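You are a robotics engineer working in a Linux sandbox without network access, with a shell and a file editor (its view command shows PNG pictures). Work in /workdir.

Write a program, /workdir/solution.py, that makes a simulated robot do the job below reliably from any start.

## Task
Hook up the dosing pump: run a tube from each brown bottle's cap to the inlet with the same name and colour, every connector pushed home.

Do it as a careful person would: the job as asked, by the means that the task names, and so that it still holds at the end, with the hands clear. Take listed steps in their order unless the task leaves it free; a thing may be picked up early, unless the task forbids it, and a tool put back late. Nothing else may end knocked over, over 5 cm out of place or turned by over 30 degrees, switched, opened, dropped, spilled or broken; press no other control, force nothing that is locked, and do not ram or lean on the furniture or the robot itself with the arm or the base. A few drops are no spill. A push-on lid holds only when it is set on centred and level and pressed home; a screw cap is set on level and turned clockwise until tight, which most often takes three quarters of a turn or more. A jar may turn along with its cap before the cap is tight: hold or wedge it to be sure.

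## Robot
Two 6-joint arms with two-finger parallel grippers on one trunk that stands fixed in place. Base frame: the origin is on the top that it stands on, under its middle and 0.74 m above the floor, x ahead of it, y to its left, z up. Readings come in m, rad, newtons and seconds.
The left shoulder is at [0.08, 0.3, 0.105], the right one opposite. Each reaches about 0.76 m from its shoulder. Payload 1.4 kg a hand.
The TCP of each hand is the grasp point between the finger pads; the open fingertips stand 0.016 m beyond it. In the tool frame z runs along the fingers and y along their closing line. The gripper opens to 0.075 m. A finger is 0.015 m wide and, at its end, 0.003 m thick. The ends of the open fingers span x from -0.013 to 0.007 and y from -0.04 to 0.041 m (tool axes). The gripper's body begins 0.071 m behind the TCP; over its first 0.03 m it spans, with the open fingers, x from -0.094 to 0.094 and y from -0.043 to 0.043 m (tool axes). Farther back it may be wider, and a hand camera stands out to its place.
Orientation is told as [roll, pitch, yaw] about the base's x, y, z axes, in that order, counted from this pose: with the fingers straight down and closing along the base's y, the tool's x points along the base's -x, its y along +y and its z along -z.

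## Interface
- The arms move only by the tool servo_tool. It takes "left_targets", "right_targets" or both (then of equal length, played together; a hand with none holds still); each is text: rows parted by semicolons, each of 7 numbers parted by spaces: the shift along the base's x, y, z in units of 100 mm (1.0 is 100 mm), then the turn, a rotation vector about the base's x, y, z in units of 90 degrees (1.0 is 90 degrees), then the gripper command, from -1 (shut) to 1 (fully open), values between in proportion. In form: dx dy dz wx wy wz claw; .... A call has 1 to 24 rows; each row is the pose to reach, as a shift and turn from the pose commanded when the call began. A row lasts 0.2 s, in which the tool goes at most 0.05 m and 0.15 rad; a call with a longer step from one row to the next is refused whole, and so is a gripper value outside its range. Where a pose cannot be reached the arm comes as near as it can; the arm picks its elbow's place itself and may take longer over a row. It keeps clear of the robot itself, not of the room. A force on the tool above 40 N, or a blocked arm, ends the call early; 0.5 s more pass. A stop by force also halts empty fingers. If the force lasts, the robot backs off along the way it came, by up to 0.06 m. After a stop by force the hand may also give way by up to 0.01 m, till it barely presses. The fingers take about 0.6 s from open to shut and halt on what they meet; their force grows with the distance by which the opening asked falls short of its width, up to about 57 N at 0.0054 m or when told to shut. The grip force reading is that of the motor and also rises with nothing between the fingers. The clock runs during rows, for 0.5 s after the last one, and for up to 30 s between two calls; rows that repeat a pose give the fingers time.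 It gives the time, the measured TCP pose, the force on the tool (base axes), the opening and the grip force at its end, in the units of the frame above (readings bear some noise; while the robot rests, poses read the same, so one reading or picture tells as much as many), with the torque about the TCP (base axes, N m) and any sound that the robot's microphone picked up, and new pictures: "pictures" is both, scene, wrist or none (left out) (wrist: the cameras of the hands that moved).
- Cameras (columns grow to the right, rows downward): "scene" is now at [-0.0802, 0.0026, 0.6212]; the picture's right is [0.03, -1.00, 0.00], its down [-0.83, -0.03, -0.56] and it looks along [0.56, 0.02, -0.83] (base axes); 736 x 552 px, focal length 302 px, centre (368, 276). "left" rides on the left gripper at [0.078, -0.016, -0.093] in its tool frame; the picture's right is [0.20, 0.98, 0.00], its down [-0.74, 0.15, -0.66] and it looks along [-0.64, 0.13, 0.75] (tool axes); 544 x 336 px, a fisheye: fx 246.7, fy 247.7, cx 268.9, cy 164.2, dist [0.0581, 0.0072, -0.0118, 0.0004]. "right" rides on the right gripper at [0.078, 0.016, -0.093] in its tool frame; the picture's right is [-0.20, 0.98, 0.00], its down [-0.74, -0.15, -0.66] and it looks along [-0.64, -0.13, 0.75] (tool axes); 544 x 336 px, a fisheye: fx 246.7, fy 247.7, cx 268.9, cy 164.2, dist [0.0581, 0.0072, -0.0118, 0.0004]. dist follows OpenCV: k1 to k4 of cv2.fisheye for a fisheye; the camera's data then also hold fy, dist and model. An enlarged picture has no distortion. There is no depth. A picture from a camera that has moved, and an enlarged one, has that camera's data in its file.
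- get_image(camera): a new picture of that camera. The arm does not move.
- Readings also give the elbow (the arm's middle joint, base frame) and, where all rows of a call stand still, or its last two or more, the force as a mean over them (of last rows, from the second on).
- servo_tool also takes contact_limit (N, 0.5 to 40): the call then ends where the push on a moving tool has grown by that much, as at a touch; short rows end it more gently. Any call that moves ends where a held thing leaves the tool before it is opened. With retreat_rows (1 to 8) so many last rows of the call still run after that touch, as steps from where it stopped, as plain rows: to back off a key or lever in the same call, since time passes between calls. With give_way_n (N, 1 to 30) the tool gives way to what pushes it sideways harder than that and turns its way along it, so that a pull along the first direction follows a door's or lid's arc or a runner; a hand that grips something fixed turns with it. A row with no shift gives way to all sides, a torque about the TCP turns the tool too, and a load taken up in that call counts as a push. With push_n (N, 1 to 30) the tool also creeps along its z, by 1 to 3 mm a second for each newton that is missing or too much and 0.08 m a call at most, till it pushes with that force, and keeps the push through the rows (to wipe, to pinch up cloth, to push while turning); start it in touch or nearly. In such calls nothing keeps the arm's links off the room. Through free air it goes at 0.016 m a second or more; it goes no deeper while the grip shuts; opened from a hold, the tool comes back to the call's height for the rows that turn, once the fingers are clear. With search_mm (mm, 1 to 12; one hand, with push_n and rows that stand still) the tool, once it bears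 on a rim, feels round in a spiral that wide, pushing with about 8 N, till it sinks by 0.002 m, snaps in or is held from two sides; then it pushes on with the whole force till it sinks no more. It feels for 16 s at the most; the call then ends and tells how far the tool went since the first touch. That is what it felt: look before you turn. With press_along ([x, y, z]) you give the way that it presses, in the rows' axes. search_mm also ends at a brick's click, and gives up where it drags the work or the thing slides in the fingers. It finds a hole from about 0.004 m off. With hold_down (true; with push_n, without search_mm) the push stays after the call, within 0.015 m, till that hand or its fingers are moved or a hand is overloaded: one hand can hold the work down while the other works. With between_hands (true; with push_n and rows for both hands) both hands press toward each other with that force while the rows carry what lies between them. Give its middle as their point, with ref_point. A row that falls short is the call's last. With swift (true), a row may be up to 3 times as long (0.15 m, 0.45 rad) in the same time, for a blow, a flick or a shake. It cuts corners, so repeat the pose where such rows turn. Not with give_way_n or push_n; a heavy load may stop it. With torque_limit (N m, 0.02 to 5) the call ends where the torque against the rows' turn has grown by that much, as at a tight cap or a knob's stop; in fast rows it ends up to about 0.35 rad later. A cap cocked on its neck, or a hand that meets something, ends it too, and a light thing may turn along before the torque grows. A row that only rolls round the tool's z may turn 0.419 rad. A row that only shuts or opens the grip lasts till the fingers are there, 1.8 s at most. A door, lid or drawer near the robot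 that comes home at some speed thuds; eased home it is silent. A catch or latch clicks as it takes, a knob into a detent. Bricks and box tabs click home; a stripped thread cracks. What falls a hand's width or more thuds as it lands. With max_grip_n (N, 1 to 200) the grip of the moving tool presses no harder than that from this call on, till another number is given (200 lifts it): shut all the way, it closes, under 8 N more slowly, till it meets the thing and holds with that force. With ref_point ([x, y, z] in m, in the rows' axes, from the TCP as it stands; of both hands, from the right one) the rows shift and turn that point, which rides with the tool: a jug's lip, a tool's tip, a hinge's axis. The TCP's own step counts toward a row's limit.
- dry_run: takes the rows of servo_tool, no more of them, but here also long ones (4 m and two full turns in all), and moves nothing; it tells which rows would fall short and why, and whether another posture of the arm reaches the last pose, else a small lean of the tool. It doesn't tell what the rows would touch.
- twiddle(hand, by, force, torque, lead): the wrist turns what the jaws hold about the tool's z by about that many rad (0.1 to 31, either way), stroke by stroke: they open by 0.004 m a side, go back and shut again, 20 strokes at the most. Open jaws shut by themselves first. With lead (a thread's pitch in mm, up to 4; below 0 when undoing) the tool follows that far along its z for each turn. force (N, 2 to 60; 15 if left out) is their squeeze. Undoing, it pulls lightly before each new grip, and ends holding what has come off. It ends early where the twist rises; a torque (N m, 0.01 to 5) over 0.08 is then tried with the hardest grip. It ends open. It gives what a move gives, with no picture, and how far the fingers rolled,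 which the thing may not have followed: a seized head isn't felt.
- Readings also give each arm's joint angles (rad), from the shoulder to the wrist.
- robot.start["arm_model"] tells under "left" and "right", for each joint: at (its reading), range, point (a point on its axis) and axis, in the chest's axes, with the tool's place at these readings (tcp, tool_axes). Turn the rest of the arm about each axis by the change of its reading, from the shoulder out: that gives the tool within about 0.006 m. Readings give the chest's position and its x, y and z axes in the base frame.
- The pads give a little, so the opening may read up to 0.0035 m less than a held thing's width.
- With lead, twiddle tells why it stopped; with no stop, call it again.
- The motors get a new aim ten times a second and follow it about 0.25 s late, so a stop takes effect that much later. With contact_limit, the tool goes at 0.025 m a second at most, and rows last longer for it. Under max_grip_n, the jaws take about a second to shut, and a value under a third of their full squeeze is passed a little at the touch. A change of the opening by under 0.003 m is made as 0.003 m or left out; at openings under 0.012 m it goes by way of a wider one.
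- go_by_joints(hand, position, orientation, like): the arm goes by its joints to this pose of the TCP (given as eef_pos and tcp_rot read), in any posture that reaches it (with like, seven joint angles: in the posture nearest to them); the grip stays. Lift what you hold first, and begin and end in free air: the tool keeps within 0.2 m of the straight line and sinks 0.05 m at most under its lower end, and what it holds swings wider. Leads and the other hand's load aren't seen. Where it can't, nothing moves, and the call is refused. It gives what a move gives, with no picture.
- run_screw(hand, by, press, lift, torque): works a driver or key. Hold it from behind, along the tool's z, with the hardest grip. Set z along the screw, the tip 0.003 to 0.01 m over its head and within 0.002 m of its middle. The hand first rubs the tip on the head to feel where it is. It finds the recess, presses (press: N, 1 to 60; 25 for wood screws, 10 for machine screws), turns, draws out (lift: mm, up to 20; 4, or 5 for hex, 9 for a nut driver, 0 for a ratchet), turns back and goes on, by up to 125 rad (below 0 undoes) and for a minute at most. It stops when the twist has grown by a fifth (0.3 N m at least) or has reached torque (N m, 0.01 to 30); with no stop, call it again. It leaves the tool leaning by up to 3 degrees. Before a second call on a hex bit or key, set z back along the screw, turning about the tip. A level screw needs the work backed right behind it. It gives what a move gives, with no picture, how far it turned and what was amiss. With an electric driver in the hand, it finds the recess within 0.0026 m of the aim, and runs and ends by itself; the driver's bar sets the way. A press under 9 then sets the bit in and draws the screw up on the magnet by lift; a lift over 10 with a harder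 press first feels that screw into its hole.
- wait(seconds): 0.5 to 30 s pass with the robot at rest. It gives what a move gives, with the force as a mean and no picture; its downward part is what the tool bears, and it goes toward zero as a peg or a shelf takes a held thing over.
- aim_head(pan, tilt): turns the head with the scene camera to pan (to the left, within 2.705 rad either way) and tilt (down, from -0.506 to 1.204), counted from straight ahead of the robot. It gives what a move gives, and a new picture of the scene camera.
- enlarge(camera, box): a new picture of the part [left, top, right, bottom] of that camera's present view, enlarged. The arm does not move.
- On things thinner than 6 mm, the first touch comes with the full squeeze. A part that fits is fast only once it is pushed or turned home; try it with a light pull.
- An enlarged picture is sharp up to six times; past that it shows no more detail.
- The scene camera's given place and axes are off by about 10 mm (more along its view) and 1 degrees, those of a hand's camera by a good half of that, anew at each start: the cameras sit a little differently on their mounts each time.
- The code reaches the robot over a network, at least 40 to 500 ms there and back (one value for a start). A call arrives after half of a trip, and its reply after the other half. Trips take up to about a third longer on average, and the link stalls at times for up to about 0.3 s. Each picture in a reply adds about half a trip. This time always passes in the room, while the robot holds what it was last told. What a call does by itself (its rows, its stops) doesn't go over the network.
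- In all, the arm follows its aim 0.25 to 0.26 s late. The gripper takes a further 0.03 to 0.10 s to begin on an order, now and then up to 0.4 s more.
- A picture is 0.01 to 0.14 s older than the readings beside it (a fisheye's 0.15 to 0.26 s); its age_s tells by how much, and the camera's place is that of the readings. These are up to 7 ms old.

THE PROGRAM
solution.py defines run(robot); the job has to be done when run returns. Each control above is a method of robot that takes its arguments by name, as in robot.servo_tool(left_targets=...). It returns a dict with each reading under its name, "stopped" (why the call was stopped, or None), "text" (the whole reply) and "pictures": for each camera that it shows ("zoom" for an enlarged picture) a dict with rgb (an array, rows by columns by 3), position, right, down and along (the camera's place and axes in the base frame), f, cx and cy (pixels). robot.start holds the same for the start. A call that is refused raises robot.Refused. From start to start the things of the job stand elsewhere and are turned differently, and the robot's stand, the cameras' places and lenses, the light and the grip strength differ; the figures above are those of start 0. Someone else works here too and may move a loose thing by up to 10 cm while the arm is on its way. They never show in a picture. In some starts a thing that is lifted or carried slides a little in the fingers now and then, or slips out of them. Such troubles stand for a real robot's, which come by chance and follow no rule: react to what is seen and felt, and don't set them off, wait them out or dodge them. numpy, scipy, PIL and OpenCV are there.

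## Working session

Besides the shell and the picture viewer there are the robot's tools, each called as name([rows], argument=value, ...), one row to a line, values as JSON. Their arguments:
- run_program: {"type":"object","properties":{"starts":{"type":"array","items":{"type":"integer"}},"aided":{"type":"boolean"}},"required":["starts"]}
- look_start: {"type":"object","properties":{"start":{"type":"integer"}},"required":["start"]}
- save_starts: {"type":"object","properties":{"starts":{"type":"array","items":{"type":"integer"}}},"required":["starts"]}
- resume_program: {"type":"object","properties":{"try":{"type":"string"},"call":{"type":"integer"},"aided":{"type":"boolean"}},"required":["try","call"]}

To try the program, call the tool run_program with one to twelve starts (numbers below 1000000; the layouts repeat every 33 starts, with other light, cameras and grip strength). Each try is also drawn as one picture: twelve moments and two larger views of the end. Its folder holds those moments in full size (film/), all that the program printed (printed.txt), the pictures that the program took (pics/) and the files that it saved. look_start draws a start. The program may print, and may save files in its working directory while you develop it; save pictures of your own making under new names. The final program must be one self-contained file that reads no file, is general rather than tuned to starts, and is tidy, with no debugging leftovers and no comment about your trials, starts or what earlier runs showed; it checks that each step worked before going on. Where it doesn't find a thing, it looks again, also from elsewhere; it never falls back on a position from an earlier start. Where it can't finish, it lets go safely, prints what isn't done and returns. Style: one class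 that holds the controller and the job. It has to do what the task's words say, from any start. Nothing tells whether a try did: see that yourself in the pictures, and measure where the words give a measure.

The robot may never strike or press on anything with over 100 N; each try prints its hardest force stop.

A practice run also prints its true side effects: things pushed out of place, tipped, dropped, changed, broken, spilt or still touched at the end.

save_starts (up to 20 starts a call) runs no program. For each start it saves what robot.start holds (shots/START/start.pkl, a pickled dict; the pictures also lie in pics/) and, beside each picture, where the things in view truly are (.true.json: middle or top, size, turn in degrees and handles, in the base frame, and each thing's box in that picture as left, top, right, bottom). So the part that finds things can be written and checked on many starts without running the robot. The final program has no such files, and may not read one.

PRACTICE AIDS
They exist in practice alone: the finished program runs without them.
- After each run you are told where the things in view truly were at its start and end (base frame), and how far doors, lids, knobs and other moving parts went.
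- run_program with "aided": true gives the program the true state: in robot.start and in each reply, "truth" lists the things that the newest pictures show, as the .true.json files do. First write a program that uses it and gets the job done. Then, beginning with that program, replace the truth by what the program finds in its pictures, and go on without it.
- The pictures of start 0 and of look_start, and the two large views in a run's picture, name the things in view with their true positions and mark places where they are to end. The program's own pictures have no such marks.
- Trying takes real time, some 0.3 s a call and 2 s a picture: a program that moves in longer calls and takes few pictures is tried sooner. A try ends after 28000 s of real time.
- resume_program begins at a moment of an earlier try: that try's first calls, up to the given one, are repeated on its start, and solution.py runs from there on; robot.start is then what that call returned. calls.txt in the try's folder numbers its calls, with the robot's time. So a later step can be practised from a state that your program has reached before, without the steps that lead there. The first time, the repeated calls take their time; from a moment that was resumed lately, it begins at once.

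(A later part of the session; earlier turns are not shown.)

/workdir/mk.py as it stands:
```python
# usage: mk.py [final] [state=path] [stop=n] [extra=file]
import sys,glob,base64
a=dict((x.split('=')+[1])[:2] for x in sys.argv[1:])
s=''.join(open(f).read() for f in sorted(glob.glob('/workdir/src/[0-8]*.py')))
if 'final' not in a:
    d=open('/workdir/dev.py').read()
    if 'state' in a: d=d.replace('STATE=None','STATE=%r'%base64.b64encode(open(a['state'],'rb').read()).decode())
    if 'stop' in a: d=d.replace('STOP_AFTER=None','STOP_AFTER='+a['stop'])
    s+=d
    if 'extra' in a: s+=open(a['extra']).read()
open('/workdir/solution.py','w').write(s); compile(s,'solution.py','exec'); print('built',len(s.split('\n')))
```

run_program(starts=[128,131,111,145,146,157,162,136,149,150,134,155], aided=true)

```text
start 128: the program ran to its end; ended at 1374 s after 922 calls; force stops 0; side effects: none; picture: runs/079_start128/film.png
truly, at the start (base frame, m): feed tube middle [0.423, 0.02, 0.003]; tube connector middle [0.423, -0.227, 0.006], turned 0.0 degrees; tube connector middle [0.424, 0.267, 0.006], turned 180.0 degrees; feed tube middle [0.338, 0.001, 0.003]; tube connector middle [0.339, -0.246, 0.006], turned -4.0 degrees; tube connector middle [0.328, 0.248, 0.006], turned -176.0 degrees; feed tube middle [0.337, 0.078, 0.004]; tube connector middle [0.296, -0.162, 0.006], turned -17.0 degrees; tube connector middle [0.371, 0.321, 0.006], turned 167.0 degrees; feed tube middle [0.298, 0.064, 0.003]; tube connector middle [0.273, -0.181, 0.006], turned -6.0 degrees; tube connector middle [0.318, 0.31, 0.006], turned 175.0 degrees; catch bottle middle [0.3, -0.383, 0.046], turned 90.0 degrees; catch bottle middle [0.3, -0.467, 0.046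], turned 90.0 degrees; marine feed bottle middle [0.175, 0.295, 0.055], turned 90.0 degrees; violet feed bottle middle [0.175, 0.215, 0.055], turned 90.0 degrees
truly, at the end (base frame, m): feed tube middle [0.247, 0.215, 0.157]; tube connector middle [0.149, 0.123, 0.086], turned -56.0 degrees; tube connector middle [0.176, 0.295, 0.113], turned -68.0 degrees; feed tube middle [0.229, -0.051, 0.17]; tube connector middle [0.175, -0.195, 0.113], turned 9.0 degrees; tube connector middle [0.15, 0.073, 0.086], turned -114.0 degrees; feed tube middle [0.244, 0.102, 0.135]; tube connector middle [0.151, 0.023, 0.086], turned 15.0 degrees; tube connector middle [0.176, 0.215, 0.113], turned -178.0 degrees; feed tube middle [0.25, -0.07, 0.128]; tube connector middle [0.175, -0.114, 0.113], turned -76.0 degrees; tube connector middle [0.152, -0.027, 0.086], turned -68.0 degrees; scent card middle [0.275, 0.525, 0.033], turned 90.0 degrees; yellow divider middle [0.305, 0.525, 0.03], turned 90.0 degrees; yellow divider middle [0.335, 0.525, 0.03], turned 90.0 degrees; black divider middle [0.365, 0.525, 0.03], turned 90.0 degrees
another tube lies on this one
all tubes are hooked up

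start 131: the program ran to its end; ended at 1229 s after 859 calls; force stops 0; side effects: none; picture: runs/079_start131/film.png
truly, at the start (base frame, m): feed tube middle [0.306, -0.033, 0.003]; tube connector middle [0.244, -0.27, 0.006], turned -10.0 degrees; tube connector middle [0.372, 0.203, 0.006], turned 170.0 degrees; feed tube middle [0.309, -0.026, 0.004]; tube connector middle [0.36, -0.268, 0.006], turned 11.0 degrees; tube connector middle [0.25, 0.214, 0.006], turned -167.0 degrees; feed tube middle [0.334, 0.037, 0.004]; tube connector middle [0.336, -0.206, 0.006], turned -9.0 degrees; tube connector middle [0.334, 0.28, 0.006], turned 168.0 degrees; feed tube middle [0.248, 0.048, 0.003]; tube connector middle [0.247, -0.199, 0.006], turned -4.0 degrees; tube connector middle [0.24, 0.294, 0.006], turned -178.0 degrees; catch bottle middle [0.3, -0.383, 0.046], turned 90.0 degrees; catch bottle middle [0.3, -0.467, 0.046], turned 90.0 degrees; marine feed bottle middle [0.175, 0.295, 0.055], turned 90.0 degrees; violet feed bottle middle [0.175, 0.215, 0.055], turned 90.0 degrees
truly, at the end (base frame, m): feed tube middle [0.251, -0.056, 0.094]; tube connector middle [0.175, -0.115, 0.113], turned -79.0 degrees; tube connector middle [0.175, -0.025, 0.086], turned -56.0 degrees; feed tube middle [0.247, -0.044, 0.118]; tube connector middle [0.176, -0.195, 0.113], turned -38.0 degrees; tube connector middle [0.175, 0.075, 0.086], turned -47.0 degrees; feed tube middle [0.262, 0.2, 0.147]; tube connector middle [0.175, 0.125, 0.086], turned -59.0 degrees; tube connector middle [0.176, 0.295, 0.113], turned -66.0 degrees; feed tube middle [0.256, 0.112, 0.111]; tube connector middle [0.175, 0.025, 0.086], turned -78.0 degrees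; tube connector middle [0.175, 0.215, 0.113], turned -86.0 degrees; scent card middle [0.275, 0.525, 0.033], turned 90.0 degrees; yellow divider middle [0.305, 0.525, 0.03], turned 90.0 degrees; yellow divider middle [0.335, 0.525, 0.03], turned 90.0 degrees; catch bottle middle [0.3, -0.467, 0.046], turned 90.0 degrees
another tube lies on this one
all tubes are hooked up

start 111: the program ran to its end; ended at 1305 s after 909 calls; force stops 2, the hardest at 40 N; side effects: none; picture: runs/079_start111/film.png
truly, at the start (base frame, m): feed tube middle [0.393, -0.063, 0.003]; tube connector middle [0.414, -0.309, 0.006], turned 5.0 degrees; tube connector middle [0.373, 0.183, 0.006], turned -175.0 degrees; feed tube middle [0.338, -0.008, 0.004]; tube connector middle [0.345, -0.255, 0.006], turned 0.0 degrees; tube connector middle [0.336, 0.238, 0.006], turned -178.0 degrees; feed tube middle [0.342, 0.087, 0.003]; tube connector middle [0.313, -0.158, 0.006], turned -5.0 degrees; tube connector middle [0.378, 0.331, 0.006], turned 173.0 degrees; feed tube middle [0.285, -0.024, 0.003]; tube connector middle [0.31, -0.27, 0.006], turned 6.0 degrees; tube connector middle [0.258, 0.222, 0.006], turned -174.0 degrees; catch bottle middle [0.3, -0.383, 0.046], turned 90.0 degrees; catch bottle middle [0.3, -0.467, 0.046], turned 90.0 degrees; marine feed bottle middle [0.175, 0.295, 0.055], turned 90.0 degrees; violet feed bottle middle [0.175, 0.215, 0.055], turned 90.0 degrees
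truly, at the end (base frame, m): feed tube middle [0.262, 0.228, 0.154]; tube connector middle [0.186, 0.118, 0.086], turned -58.0 degrees; tube connector middle [0.175, 0.295, 0.113], turned -57.0 degrees; feed tube middle [0.252, -0.05, 0.136]; tube connector middle [0.175, -0.195, 0.113], turned -83.0 degrees; tube connector middle [0.186, 0.069, 0.086], turned -57.0 degrees; feed tube middle [0.264, 0.109, 0.134]; tube connector middle [0.186, 0.018, 0.086], turned -79.0 degrees; tube connector middle [0.175, 0.215, 0.113], turned -86.0 degrees; feed tube middle [0.258, -0.084, 0.106]; tube connector middle [0.175, -0.115, 0.113], turned -79.0 degrees; tube connector middle [0.186, -0.031, 0.087], turned -67.0 degrees; scent card middle [0.275, 0.525, 0.033], turned 90.0 degrees; yellow divider middle [0.305, 0.525, 0.03], turned 90.0 degrees; yellow divider middle [0.335, 0.525, 0.03], turned 90.0 degrees; catch bottle middle [0.3, -0.467, 0.046], turned 90.0 degrees
another tube lies on this one
another tube lies on this one
the connector is not where it was seen
all tubes are hooked up

start 145: the program ran to its end; ended at 1299 s after 843 calls; force stops 2, the hardest at 40 N; side effects: none; picture: runs/079_start145/film.png
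truly, at the start (base frame, m): feed tube middle [0.358, -0.039, 0.003]; tube connector middle [0.317, -0.281, 0.006], turned -8.0 degrees; tube connector middle [0.41, 0.202, 0.006], turned 170.0 degrees; feed tube middle [0.377, -0.049, 0.003]; tube connector middle [0.386, -0.293, 0.006], turned -15.0 degrees; tube connector middle [0.347, 0.195, 0.006], turned 177.0 degrees; feed tube middle [0.321, 0.039, 0.004]; tube connector middle [0.374, -0.2, 0.006], turned 12.0 degrees; tube connector middle [0.309, 0.281, 0.006], turned 175.0 degrees; feed tube middle [0.247, 0.013, 0.003]; tube connector middle [0.245, -0.234, 0.006], turned 0.0 degrees; tube connector middle [0.248, 0.26, 0.006], turned 180.0 degrees; catch bottle middle [0.3, -0.383, 0.046], turned 90.0 degrees; catch bottle middle [0.3, -0.467, 0.046], turned 90.0 degrees; marine feed bottle middle [0.175, 0.295, 0.055], turned 90.0 degrees; violet feed bottle middle [0.175, 0.215, 0.055], turned 90.0 degrees
truly, at the end (base frame, m): feed tube middle [0.248, -0.044, 0.138]; tube connector middle [0.176, -0.195, 0.113], turned -47.0 degrees; tube connector middle [0.174, 0.073, 0.086], turned -49.0 degrees; feed tube middle [0.259, 0.226, 0.144]; tube connector middle [0.171, 0.123, 0.086], turned -57.0 degrees; tube connector middle [0.176, 0.295, 0.113], turned -67.0 degrees; feed tube middle [0.257, 0.101, 0.125]; tube connector middle [0.177, 0.023, 0.086], turned -76.0 degrees; tube connector middle [0.175, 0.215, 0.113], turned -97.0 degrees; feed tube middle [0.264, -0.077, 0.126]; tube connector middle [0.175, -0.115, 0.113], turned -77.0 degrees; tube connector middle [0.179, -0.026, 0.086], turned -57.0 degrees; catch bottle middle [0.3, -0.467, 0.046], turned 90.0 degrees; scent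 card middle [0.275, 0.525, 0.033], turned 90.0 degrees; yellow divider middle [0.305, 0.525, 0.03], turned 90.0 degrees; yellow divider middle [0.335, 0.525, 0.03], turned 90.0 degrees
stopped in row 1 (right hand): the force on the tool passed its limit at 40 N (the readings are from after the stop); the commanded pose is now the measured one
all tubes are hooked up

start 146: the program ran to its end; ended at 1577 s after 858 calls; force stops 1, the hardest at 40 N; side effects: none; picture: runs/079_start146/film.png
truly, at the start (base frame, m): feed tube middle [0.38, -0.023, 0.003]; tube connector middle [0.39, -0.269, 0.006], turned 2.0 degrees; tube connector middle [0.371, 0.224, 0.006], turned -178.0 degrees; feed tube middle [0.274, 0.007, 0.004]; tube connector middle [0.366, -0.218, 0.006], turned 32.0 degrees; tube connector middle [0.235, 0.249, 0.006], turned 179.0 degrees; feed tube middle [0.292, 0.009, 0.004]; tube connector middle [0.273, -0.232, 0.006], turned -17.0 degrees; tube connector middle [0.309, 0.251, 0.006], turned 164.0 degrees; feed tube middle [0.303, 0.084, 0.003]; tube connector middle [0.242, -0.155, 0.006], turned -10.0 degrees; tube connector middle [0.355, 0.326, 0.006], turned 169.0 degrees; catch bottle middle [0.3, -0.383, 0.046], turned 90.0 degrees; catch bottle middle [0.3, -0.467, 0.046], turned 90.0 degrees; marine feed bottle middle [0.175, 0.295, 0.055], turned 90.0 degrees; thumb nut middle [0.185, -0.385, 0.033], turned 90.0 degrees
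truly, at the end (base frame, m): feed tube middle [0.256, 0.223, 0.144]; tube connector middle [0.164, 0.121, 0.086], turned -60.0 degrees; tube connector middle [0.176, 0.295, 0.113], turned -67.0 degrees; feed tube middle [0.253, 0.115, 0.126]; tube connector middle [0.16, 0.021, 0.086], turned -72.0 degrees; tube connector middle [0.176, 0.215, 0.113], turned -87.0 degrees; feed tube middle [0.243, -0.049, 0.146]; tube connector middle [0.176, -0.195, 0.113], turned -49.0 degrees; tube connector middle [0.162, 0.072, 0.086], turned -38.0 degrees; feed tube middle [0.255, -0.065, 0.129]; tube connector middle [0.175, -0.115, 0.113], turned -70.0 degrees; tube connector middle [0.159, -0.028, 0.086], turned -56.0 degrees; catch bottle middle [0.3, -0.467, 0.046], turned 90.0 degrees; scent card middle [0.275, 0.525, 0.033], turned 90.0 degrees; yellow divider middle [0.305, 0.525, 0.03], turned 90.0 degrees; yellow divider middle [0.335, 0.525, 0.03], turned 90.0 degrees
all tubes are hooked up

start 157: the program ran to its end; ended at 1219 s after 802 calls; force stops 0; side effects: none; picture: runs/079_start157/film.png
truly, at the start (base frame, m): feed tube middle [0.403, 0.054, 0.003]; tube connector middle [0.396, -0.193, 0.006], turned -2.0 degrees; tube connector middle [0.411, 0.301, 0.006], turned 178.0 degrees; feed tube middle [0.287, -0.006, 0.003]; tube connector middle [0.339, -0.247, 0.006], turned 14.0 degrees; tube connector middle [0.243, 0.237, 0.006], turned -169.0 degrees; feed tube middle [0.291, -0.025, 0.004]; tube connector middle [0.269, -0.271, 0.006], turned -4.0 degrees; tube connector middle [0.306, 0.222, 0.006], turned 179.0 degrees; feed tube middle [0.272, 0.069, 0.004]; tube connector middle [0.263, -0.178, 0.006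], turned -1.0 degrees; tube connector middle [0.291, 0.315, 0.006], turned 177.0 degrees; catch bottle middle [0.3, -0.383, 0.046], turned 90.0 degrees; catch bottle middle [0.3, -0.467, 0.046], turned 90.0 degrees; marine feed bottle middle [0.175, 0.295, 0.055], turned 90.0 degrees; violet feed bottle middle [0.175, 0.215, 0.055], turned 90.0 degrees
truly, at the end (base frame, m): feed tube middle [0.256, 0.221, 0.15]; tube connector middle [0.165, 0.122, 0.086], turned -59.0 degrees; tube connector middle [0.176, 0.295, 0.113], turned -66.0 degrees; feed tube middle [0.234, -0.04, 0.169]; tube connector middle [0.175, -0.195, 0.113], turned -29.0 degrees; tube connector middle [0.167, 0.073, 0.086], turned -47.0 degrees; feed tube middle [0.259, -0.075, 0.131]; tube connector middle [0.175, -0.115, 0.113], turned -80.0 degrees; tube connector middle [0.171, -0.027, 0.086], turned -56.0 degrees; feed tube middle [0.253, 0.1, 0.131]; tube connector middle [0.169, 0.022, 0.086], turned -78.0 degrees; tube connector middle [0.176, 0.215, 0.113], turned -86.0 degrees; scent card middle [0.275, 0.525, 0.033], turned 90.0 degrees; yellow divider middle [0.305, 0.525, 0.03], turned 90.0 degrees; yellow divider middle [0.335, 0.525, 0.03], turned 90.0 degrees; black divider middle [0.365, 0.525, 0.03], turned 90.0 degrees
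all tubes are hooked up

start 162: the program ran to its end; ended at 1967 s after 985 calls; force stops 0; side effects: none; picture: runs/079_start162/film.png
truly, at the start (base frame, m): feed tube middle [0.381, -0.011, 0.003]; tube connector middle [0.389, -0.256, 0.006], turned 5.0 degrees; tube connector middle [0.379, 0.235, 0.006], turned -175.0 degrees; feed tube middle [0.37, 0.102, 0.004]; tube connector middle [0.429, -0.137, 0.006], turned 18.0 degrees; tube connector middle [0.342, 0.347, 0.006], turned -178.0 degrees; feed tube middle [0.289, -0.03, 0.004]; tube connector middle [0.326, -0.273, 0.006], turned 7.0 degrees; tube connector middle [0.24, 0.212, 0.006], turned -170.0 degrees; feed tube middle [0.279, 0.069, 0.003]; tube connector middle [0.28, 0.315, 0.006], turned -176.0 degrees; catch bottle middle [0.3, -0.383, 0.046], turned 90.0 degrees; catch bottle middle [0.3, -0.467, 0.046], turned 90.0 degrees; marine feed bottle middle [0.175, 0.295, 0.055], turned 90.0 degrees; black divider middle [0.395, 0.525, 0.03], turned 90.0 degrees; violet feed bottle middle [0.175, 0.215, 0.055], turned 90.0 degrees
truly, at the end (base frame, m): feed tube middle [0.251, 0.222, 0.137]; tube connector middle [0.15, 0.127, 0.086], turned -59.0 degrees; tube connector middle [0.176, 0.295, 0.113], turned -66.0 degrees; feed tube middle [0.235, -0.044, 0.154]; tube connector middle [0.176, -0.195, 0.113], turned -39.0 degrees; tube connector middle [0.151, 0.077, 0.086], turned -47.0 degrees; feed tube middle [0.242, 0.102, 0.115]; tube connector middle [0.151, 0.027, 0.086], turned -103.0 degrees; tube connector middle [0.176, 0.215, 0.113], turned -66.0 degrees; feed tube middle [0.25, -0.078, 0.12]; tube connector middle [0.175, -0.115, 0.113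], turned -70.0 degrees; tube connector middle [0.152, -0.023, 0.086], turned -55.0 degrees; scent card middle [0.275, 0.525, 0.033], turned 90.0 degrees; yellow divider middle [0.305, 0.525, 0.03], turned 90.0 degrees; yellow divider middle [0.335, 0.525, 0.03], turned 90.0 degrees; black divider middle [0.365, 0.525, 0.03], turned 90.0 degrees
the right hand has lost its connector
all tubes are hooked up

start 136: the program ran to its end; ended at 1149 s after 796 calls; force stops 0; side effects: none; picture: runs/079_start136/film.png
truly, at the start (base frame, m): feed tube middle [0.398, 0.08, 0.003]; tube connector middle [0.378, -0.166, 0.006], turned -5.0 degrees; tube connector middle [0.417, 0.326, 0.006], turned 176.0 degrees; feed tube middle [0.293, -0.065, 0.005]; tube connector middle [0.223, -0.297, 0.006], turned -11.0 degrees; tube connector middle [0.436, 0.126, 0.006], turned 123.0 degrees; feed tube middle [0.325, 0.087, 0.003]; tube connector middle [0.313, -0.16, 0.006], turned -3.0 degrees; tube connector middle [0.336, 0.334, 0.006], turned 177.0 degrees; feed tube middle [0.265, -0.014, 0.003]; tube connector middle [0.291, -0.256, 0.006], turned -4.0 degrees; tube connector middle [0.243, 0.229, 0.006], turned 177.0 degrees; catch bottle middle [0.3, -0.383, 0.046], turned 90.0 degrees; catch bottle middle [0.3, -0.467, 0.046], turned 90.0 degrees; marine feed bottle middle [0.175, 0.295, 0.055], turned 90.0 degrees; black divider middle [0.395, 0.525, 0.03], turned 90.0 degrees
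truly, at the end (base frame, m): feed tube middle [0.244, 0.207, 0.157]; tube connector middle [0.141, 0.121, 0.086], turned -47.0 degrees; tube connector middle [0.176, 0.295, 0.113], turned -69.0 degrees; feed tube middle [0.235, -0.038, 0.142]; tube connector middle [0.176, -0.115, 0.113], turned -68.0 degrees; tube connector middle [0.132, -0.028, 0.086], turned -59.0 degrees; feed tube middle [0.231, -0.053, 0.156]; tube connector middle [0.176, -0.195, 0.113], turned -27.0 degrees; tube connector middle [0.138, 0.071, 0.086], turned -59.0 degrees; feed tube middle [0.237, 0.104, 0.141]; tube connector middle [0.135, 0.021, 0.086], turned -67.0 degrees; tube connector middle [0.176, 0.215, 0.113], turned -79.0 degrees; scent card middle [0.275, 0.525, 0.033], turned 90.0 degrees; yellow divider middle [0.305, 0.525, 0.03], turned 90.0 degrees; yellow divider middle [0.335, 0.525, 0.03], turned 90.0 degrees; black divider middle [0.365, 0.525, 0.03], turned 90.0 degrees
all tubes are hooked up

start 149: the program ran to its end; ended at 1371 s after 843 calls; force stops 0; side effects: none; picture: runs/079_start149/film.png
truly, at the start (base frame, m): feed tube middle [0.403, -0.021, 0.003]; tube connector middle [0.384, -0.267, 0.006], turned -4.0 degrees; tube connector middle [0.422, 0.226, 0.006], turned 176.0 degrees; feed tube middle [0.372, 0.055, 0.003]; tube connector middle [0.343, -0.19, 0.006], turned -8.0 degrees; tube connector middle [0.402, 0.301, 0.006], turned 173.0 degrees; feed tube middle [0.288, 0.132, 0.004]; tube connector middle [0.362, -0.1, 0.006], turned 18.0 degrees; tube connector middle [0.275, 0.368, 0.006], turned 164.0 degrees; feed tube middle [0.31, 0.068, 0.003]; tube connector middle [0.239, -0.168, 0.006],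 turned -17.0 degrees; tube connector middle [0.352, 0.311, 0.006], turned 177.0 degrees; catch bottle middle [0.3, -0.383, 0.046], turned 90.0 degrees; catch bottle middle [0.3, -0.467, 0.046], turned 90.0 degrees; marine feed bottle middle [0.175, 0.295, 0.055], turned 90.0 degrees; black divider middle [0.395, 0.525, 0.03], turned 90.0 degrees
truly, at the end (base frame, m): feed tube middle [0.249, -0.048, 0.118]; tube connector middle [0.176, -0.194, 0.113], turned -40.0 degrees; tube connector middle [0.175, 0.075, 0.086], turned -61.0 degrees; feed tube middle [0.263, 0.212, 0.139]; tube connector middle [0.175, 0.124, 0.087], turned -67.0 degrees; tube connector middle [0.176, 0.295, 0.113], turned -71.0 degrees; feed tube middle [0.256, -0.088, 0.109]; tube connector middle [0.175, -0.115, 0.113], turned -79.0 degrees; tube connector middle [0.175, -0.025, 0.086], turned -60.0 degrees; feed tube middle [0.255, 0.098, 0.121]; tube connector middle [0.175, 0.025, 0.086], turned -78.0 degrees; tube connector middle [0.176, 0.215, 0.113], turned -100.0 degrees; scent card middle [0.275, 0.525, 0.033], turned 90.0 degrees; yellow divider middle [0.305, 0.525, 0.03], turned 90.0 degrees; yellow divider middle [0.335, 0.525, 0.03], turned 90.0 degrees; black divider middle [0.365, 0.525, 0.03], turned 90.0 degrees
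all tubes are hooked up

start 150: the program ran to its end; ended at 1283 s after 899 calls; force stops 0; side effects: none; picture: runs/079_start150/film.png
truly, at the start (base frame, m): feed tube middle [0.404, 0.072, 0.003]; tube connector middle [0.418, -0.175, 0.006], turned 3.0 degrees; tube connector middle [0.391, 0.319, 0.006], turned -178.0 degrees; feed tube middle [0.377, -0.021, 0.003]; tube connector middle [0.334, -0.263, 0.006], turned -8.0 degrees; tube connector middle [0.466, 0.206, -0.004], turned 151.0 degrees; feed tube middle [0.28, 0.095, 0.003]; tube connector middle [0.273, -0.151, 0.006], turned -5.0 degrees; tube connector middle [0.279, 0.342, 0.006], turned 177.0 degrees; feed tube middle [0.261, -0.039, 0.003]; tube connector middle [0.251, -0.282, 0.006], turned -14.0 degrees; tube connector middle [0.26, 0.205, 0.006], turned 173.0 degrees; catch bottle middle [0.3, -0.383, 0.046], turned 90.0 degrees; catch bottle middle [0.3, -0.467, 0.046], turned 90.0 degrees; marine feed bottle middle [0.175, 0.295, 0.055], turned 90.0 degrees; thumb nut middle [0.185, -0.385, 0.033], turned 90.0 degrees
truly, at the end (base frame, m): feed tube middle [0.244, -0.045, 0.157]; tube connector middle [0.176, -0.195, 0.113], turned -50.0 degrees; tube connector middle [0.172, 0.076, 0.086], turned -36.0 degrees; feed tube middle [0.261, 0.129, 0.142]; tube connector middle [0.175, 0.026, 0.086], turned -81.0 degrees; tube connector middle [0.176, 0.215, 0.113], turned -76.0 degrees; feed tube middle [0.263, -0.076, 0.13]; tube connector middle [0.175, -0.115, 0.113], turned -70.0 degrees; tube connector middle [0.178, -0.024, 0.086], turned -46.0 degrees; feed tube middle [0.255, 0.213, 0.159]; tube connector middle [0.169, 0.126, 0.086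], turned -60.0 degrees; tube connector middle [0.176, 0.295, 0.113], turned -56.0 degrees; catch bottle middle [0.3, -0.467, 0.046], turned 90.0 degrees; scent card middle [0.275, 0.525, 0.033], turned 90.0 degrees; yellow divider middle [0.305, 0.525, 0.03], turned 90.0 degrees; yellow divider middle [0.335, 0.525, 0.03], turned 90.0 degrees
another tube lies on this one
all tubes are hooked up

start 134: the program ran to its end; ended at 1517 s after 891 calls; force stops 0; side effects: none; picture: runs/079_start134/film.png
truly, at the start (base frame, m): feed tube middle [0.362, -0.036, 0.003]; tube connector middle [0.355, -0.283, 0.006], turned -2.0 degrees; tube connector middle [0.37, 0.211, 0.006], turned 178.0 degrees; feed tube middle [0.339, 0.018, 0.003]; tube connector middle [0.339, -0.229, 0.006], turned 0.0 degrees; tube connector middle [0.34, 0.266, 0.006], turned 179.0 degrees; feed tube middle [0.278, -0.022, 0.004]; tube connector middle [0.26, -0.268, 0.006], turned -7.0 degrees; tube connector middle [0.306, 0.223, 0.006], turned 169.0 degrees; feed tube middle [0.299, 0.087, 0.003]; tube connector middle [0.338, 0.33, 0.006], turned 175.0 degrees; catch bottle middle [0.3, -0.383, 0.046], turned 90.0 degrees; catch bottle middle [0.3, -0.467, 0.046], turned 90.0 degrees; marine feed bottle middle [0.175, 0.295, 0.055], turned 90.0 degrees; black divider middle [0.395, 0.525, 0.03], turned 90.0 degrees; violet feed bottle middle [0.175, 0.215, 0.055], turned 90.0 degrees
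truly, at the end (base frame, m): feed tube middle [0.246, -0.043, 0.164]; tube connector middle [0.176, -0.195, 0.113], turned -52.0 degrees; tube connector middle [0.182, 0.078, 0.086], turned -41.0 degrees; feed tube middle [0.267, 0.224, 0.145]; tube connector middle [0.187, 0.128, 0.086], turned -61.0 degrees; tube connector middle [0.176, 0.294, 0.113], turned -71.0 degrees; feed tube middle [0.261, -0.056, 0.145]; tube connector middle [0.176, -0.115, 0.113], turned -72.0 degrees; tube connector middle [0.172, -0.021, 0.086], turned -23.0 degrees; feed tube middle [0.257, 0.103, 0.131]; tube connector middle [0.177, 0.028, 0.086], turned -90.0 degrees; tube connector middle [0.176, 0.215, 0.113], turned -81.0 degrees; scent card middle [0.275, 0.525, 0.033], turned 90.0 degrees; yellow divider middle [0.305, 0.525, 0.03], turned 90.0 degrees; yellow divider middle [0.335, 0.525, 0.03], turned 90.0 degrees; black divider middle [0.365, 0.525, 0.03], turned 90.0 degrees
all tubes are hooked up

start 155: the program ran to its end; ended at 1182 s after 803 calls; force stops 0; side effects: none; picture: runs/079_start155/film.png
truly, at the start (base frame, m): feed tube middle [0.263, -0.021, 0.003]; tube connector middle [0.296, -0.266, 0.006], turned 6.0 degrees; feed tube middle [0.369, -0.038, 0.003]; tube connector middle [0.418, -0.28, 0.006], turned 11.0 degrees; tube connector middle [0.307, 0.2, 0.006], turned -161.0 degrees; feed tube middle [0.327, 0.065, 0.003]; tube connector middle [0.311, -0.181, 0.006], turned -4.0 degrees; tube connector middle [0.342, 0.312, 0.006], turned 177.0 degrees; feed tube middle [0.258, 0.086, 0.004]; tube connector middle [0.256, -0.161, 0.006], turned 0.0 degrees; tube connector middle [0.262, 0.333, 0.006],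 turned -178.0 degrees; catch bottle middle [0.3, -0.383, 0.046], turned 90.0 degrees; catch bottle middle [0.3, -0.467, 0.046], turned 90.0 degrees; marine feed bottle middle [0.175, 0.295, 0.055], turned 90.0 degrees; violet feed bottle middle [0.175, 0.215, 0.055], turned 90.0 degrees; black divider middle [0.395, 0.525, 0.03], turned 90.0 degrees
truly, at the end (base frame, m): feed tube middle [0.244, 0.117, 0.142]; tube connector middle [0.143, 0.021, 0.086], turned -78.0 degrees; tube connector middle [0.176, 0.215, 0.113], turned -79.0 degrees; feed tube middle [0.241, 0.218, 0.157]; tube connector middle [0.139, 0.121, 0.086], turned -59.0 degrees; tube connector middle [0.176, 0.295, 0.113], turned -59.0 degrees; feed tube middle [0.233, -0.058, 0.153]; tube connector middle [0.176, -0.195, 0.113], turned -29.0 degrees; tube connector middle [0.141, 0.071, 0.086], turned -69.0 degrees; feed tube middle [0.246, -0.072, 0.141]; tube connector middle [0.175, -0.115, 0.113], turned -68.0 degrees; tube connector middle [0.145, -0.029, 0.086], turned -58.0 degrees; scent card middle [0.275, 0.525, 0.033], turned 90.0 degrees; yellow divider middle [0.305, 0.525, 0.03], turned 90.0 degrees; yellow divider middle [0.335, 0.525, 0.03], turned 90.0 degrees; catch bottle middle [0.3, -0.467, 0.046], turned 90.0 degrees
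all tubes are hooked up
```

```bash
cd /workdir; rm -rf src_079; cp -r src src_079; python3 sm.py 079 1300 | sed -e 's/ inlet/ i/g; s/ cap/ c/g; s/left/L/g; s/right/R/g; s/ push OK//g; s/ [0-9]*° S[lr] [0-9]*°//g; s/: the force on the tool passed[^"]*"/"/g' | cut -c1-620 | grep -v '^$'; grep -n -B14 -A8 "SAY stopped" runs/079_start145/log.txt | cut -c1-170
```

```text
079_start111 t=1304 Pr lay Pl [l i az180 23° push STOP(the force on the t)@198 OK]202 [r c az170 17°]238 Pl "another tube lies on this one"@266 Pr "another tube lies on this one"@295 Pr lay lay lay lay lay PUTr@359 Pr lay Pl [r i az170 22°]500 [l c az160 12°]535 Pr "the connector is not where it was seen"@548 MISS@548 Pl lay Pr [l i az190 23°]687 [r c az210 14°]722 Pr lay Pl [r i az190 27° push STOP(the force on the t)@863 OK]866 [l c az190 10° F@886]901 "all tubes are hooked up"@909
079_start128 t=1373 BLIND@13 Pr lay lay Pl [l i az180 14° push]228 [r c az170 18°]291 Pl "another tube lies on this one"@322 Pl lay Pr [r i az170 22°]477 [l c az160 12° F@499]517 Pl lay Pr [l i az180 16°]662 [r c az210 9° F@682x2]712 Pr lay Pl [r i az190 25°]883 [l c az180 8°]914 "all tubes are hooked up"@922
079_start131 t=1228 Pr lay Pl [l i az190 18°]206 [r c az170 INSPECT?@216 20°]246 Pr lay Pl [r i az170 21°]393 [l c az160 5° F@411]436 Pr "another tube lies on this one"@464 Pr lay Pl [l i az200 16° F@587]606 [r c az210 13° F@624]639 Pl lay lay lay Pr [r i az190 23°]802 [l c az180 4° F@823]851 "all tubes are hooked up"@859
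079_start134 t=1514 Pr lay lay lay lay Pl [l i az200 20°]235 [r c az180 11°]277 Pl lay Pr [r i az160 19°]422 [l c az170 12°]458 Pr lay Pl [l i az210 20°]635 [r c az200 6°]668 Pr lay Pl short@724 [r i az190 23°]849 [l c az180 11° F@869 push short@881 OK]883 "all tubes are hooked up"@891
079_start136 t=1148 Pr lay Pl [l i az190 18°]206 [r c az180 12°]246 Pr lay Pl short@360 [r i az180 19°]392 [l c az170 11°]430 Pl lay Pr [l i az190 19°]575 [r c az220 10°]612 Pl lay Pr [r i az200 21°]753 [l c az180 5° F@774]788 "all tubes are hooked up"@796
079_start145 t=1298 "search ['(302.7 278.5)', '(341.0 192.7)', '(403.8 199.3)', '(310.9 -280.9)', '(367.1 -200.4)', '(378.9 -292.1)', '(240.2 250.4)', '(246.8 -233.1)']"@81 Pr lay lay Pl [l i az190 27° push STOP(the force on the t)@213 OK]217 [r c az170 18°]254 Pl lay Pr [r i az170 25°]400 [l c az150 4° F@418]437 Pr lay Pl [l i az200 20°]590 [r c az200 15° F@609]629 Pr lay lay Pl [r i az190 28°]780 STOP(the force on the t)@781 "stopped in row 1 (R hand)"@783 [l c az180 5°]835 "all tubes are hooked up"@843
079_start146 t=1575 "search ['(306.5 255.6)', '(351.4 328.4)', '(366.1 228.8)', '(267.5 -212.5)', '(357.1 -199.6)', '(379.8 -248.9)', '(227.2 253.0)', '(239.7 -145.2)']"@83 Pr lay lay lay lay lay Pl [l i az190 23°]245 [r c az180 14°]291 Pl lay lay Pr [r i az180 15° push STOP(the force on the t)@438 OK]441 [l c az160 6°]479 Pr lay Pl [l i az210 15°]622 [r c az200 11° F@640]655 Pr lay Pl [r i az190 20°]814 [l c az180 1° F@833]850 "all tubes are hooked up"@858
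079_start149 t=1369 Pl lay Pr [l i az190 23°]214 [r c az170 15° F@234]254 Pl lay Pr [r i az170 24°]412 [l c az150 9° F@431]467 Pr lay Pl [l i az190 21°]611 [r c az210 7° F@631]653 Pl lay Pr [r i az180 27°]797 [l c az180 5° F@821]835 "all tubes are hooked up"@843
079_start150 t=1282 Pr "another tube lies on this one"@85 Pr~ PUTr@114 Pl lay Pr [l i az200 22°]256 [r c az180 16°]310 Pr lay Pl [r i az170 21° push]491 [l c az170 15°]527 Pl lay Pr [l i az210 19°]663 [r c az200 9°]699 Pr lay Pl [r i az190 23°]845 [l c az190 4° F@874]891 "all tubes are hooked up"@899
079_start155 t=1180 BLIND@40 Pl lay lay Pr [l i az190 24°]206 [r c az180 17°]241 Pr lay lay Pl [r i az170 22°]389 [l c az170 14° F@407]427 Pl lay Pr [l i az180 14°]578 [r c az220 17°]612 Pr lay Pl [r i az190 24°]756 [l c az190 10°]795 "all tubes are hooked up"@803
079_start157 t=1217 Pr lay Pl [l i az190 19°]202 [r c az170 17°]242 Pl lay Pr [r i az170 22°]405 [l c az160 11° F@423]441 Pr lay Pl [l i az200 20°]579 [r c az220 14°]615 Pr lay Pl [r i az190 24°]756 [l c az180 4° F@775]794 "all tubes are hooked up"@802
079_start162 t=1964 Pl lay lay lay Pr [l i az190 17°]233 [r c az180 8°]271 Pl lay lay Pr [r i az170 20° STOP(the held thing lef)@397 "the R hand has lost its connector"@400 lay Pr [r i az190 16°]528 [l c az180 16° F@546]565 Pl lay lay lay Pr [l i az200 21° push short@717 OK]719 [r c az210 7°]766 Pr lay lay lay Pl [r i az190 25°]929 [l c az180 2°]977 "all tubes are hooked up"@985
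284- 762  1197   aligned; tip moved (-0.5 -0.1 0.8) tip-hole (8.4 0.5 -0.2) q [ 1.4   0.51  1.23  1.17 -0.43  1.18] true (181.0 124.0 95.0) yaw -56.0 tilt 3
285- 768  1203   sight right inlet guess (163.4 129.5 82.2) ('(-1.0 -0.1 -0.2)', [1.7, -2.5])
286- 768  1203     tip-hole (0.2 0.3 7.2) true (172.0 123.0 102.0) yaw -57.0 tilt 3
287- 774  1210     set_on True 6 -0.2,1.5,4 -0.5,0.6,0 -0.5,-1.5,1 -0.5,-0.1,3 0.1,1.9,2 -0.0,0.3,-2
288- 774  1210     on hole (-0.0 0.3 -1.9) F [0.2 0.8 3.6]
289- 775  1211     press 6 tip (-0.4 -0.0 -0.6) F [-0.6  0.7  5. ] rot [ 0.1  0.  -0. ]
290- 776  1213     press 11 tip (-3.2 0.5 -3.1) F [ 0.1 -0.7  8.7] rot [ 0.   0.4 -0. ]
291- 777  1214    TXT heard: snap
292- 777  1214     press 15 tip (-4.4 -1.2 -9.6) F [-0.3  0.  13.4] rot [-0.8  0.5 -0.2]
293- 778  1216     press 20 tip (-5.5 -3.4 -12.3) F [-0.3  1.5 19.9] rot [-0.9  0.5 -0.1]
294- 779  1218     press 12 tip (-4.8 0.4 -9.3) F [-0.2 -2.  13.2] rot [ 1.3 -0.4  0. ]
295- 780  1220     press 5 tip (-3.6 0.1 -8.1) F [-0.3 -1.5  3.2] rot [ 0.8 -0.6 -0.1]
296- 780  1220   insert True
297- 781  1221 STOP stopped in row 1 (right hand): the force on the tool passed its limit at 40 N (the readings are from after the stop); the commanded pose is 
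298: 783  1224 SAY stopped in row 1 (right hand): the force on the tool passed its limit at 40 N (the readings are from after the stop); the commanded pose is now the mea
299- 783  1224 --- step 23
300- 788  1234 plug left cap (169.2 291.9 104.0) az 180
301- 791  1238   inspect left True ('(1.5 -2.0 15.0)', 5.2, -0.2, 0.83) w 0.0103
302- 793  1240   sight left cap guess (171.4 291.0 104.3) ('(-2.1 -4.1 -0.7)', [4.6, 1.7])
303- 795  1243   sight left cap guess (172.8 288.3 103.6) ('(-2.3 -0.6 3.6)', [4.3, 1.9])
304- 800  1248   sight left cap guess (171.7 288.1 107.2) ('(-0.4 -0.1 1.9)', [4.6, 1.7])
305- 800  1248     tip-hole (8.7 -0.4 6.7) true (186.0 295.0 127.0) yaw -67.0 tilt 3
306- 802  1251     bear_down True from (0.7 -0.4 16.7) to (1.8 -0.6 11.2) F [0.4 0.3 5.4]
```

```bash
cd /workdir && awk 'length>120' src/*.py; python3 mk.py final && wc solution.py && python3 -m pyflakes solution.py 2>&1 | head; grep -nE 'open\(|pickle|truth|\.load|imwrite|savez|import ' solution.py
```

```text
built 1519
 1518  9605 82510 solution.py
python3.13: No module named pyflakes
6:import re
7:from itertools import combinations
9:import cv2
10:import numpy as np
11:from scipy import ndimage
12:from scipy.optimize import least_squares, linear_sum_assignment
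13:from scipy.signal import fftconvolve
14:from scipy.spatial import ConvexHull
15:from scipy.spatial.transform import Rotation
```

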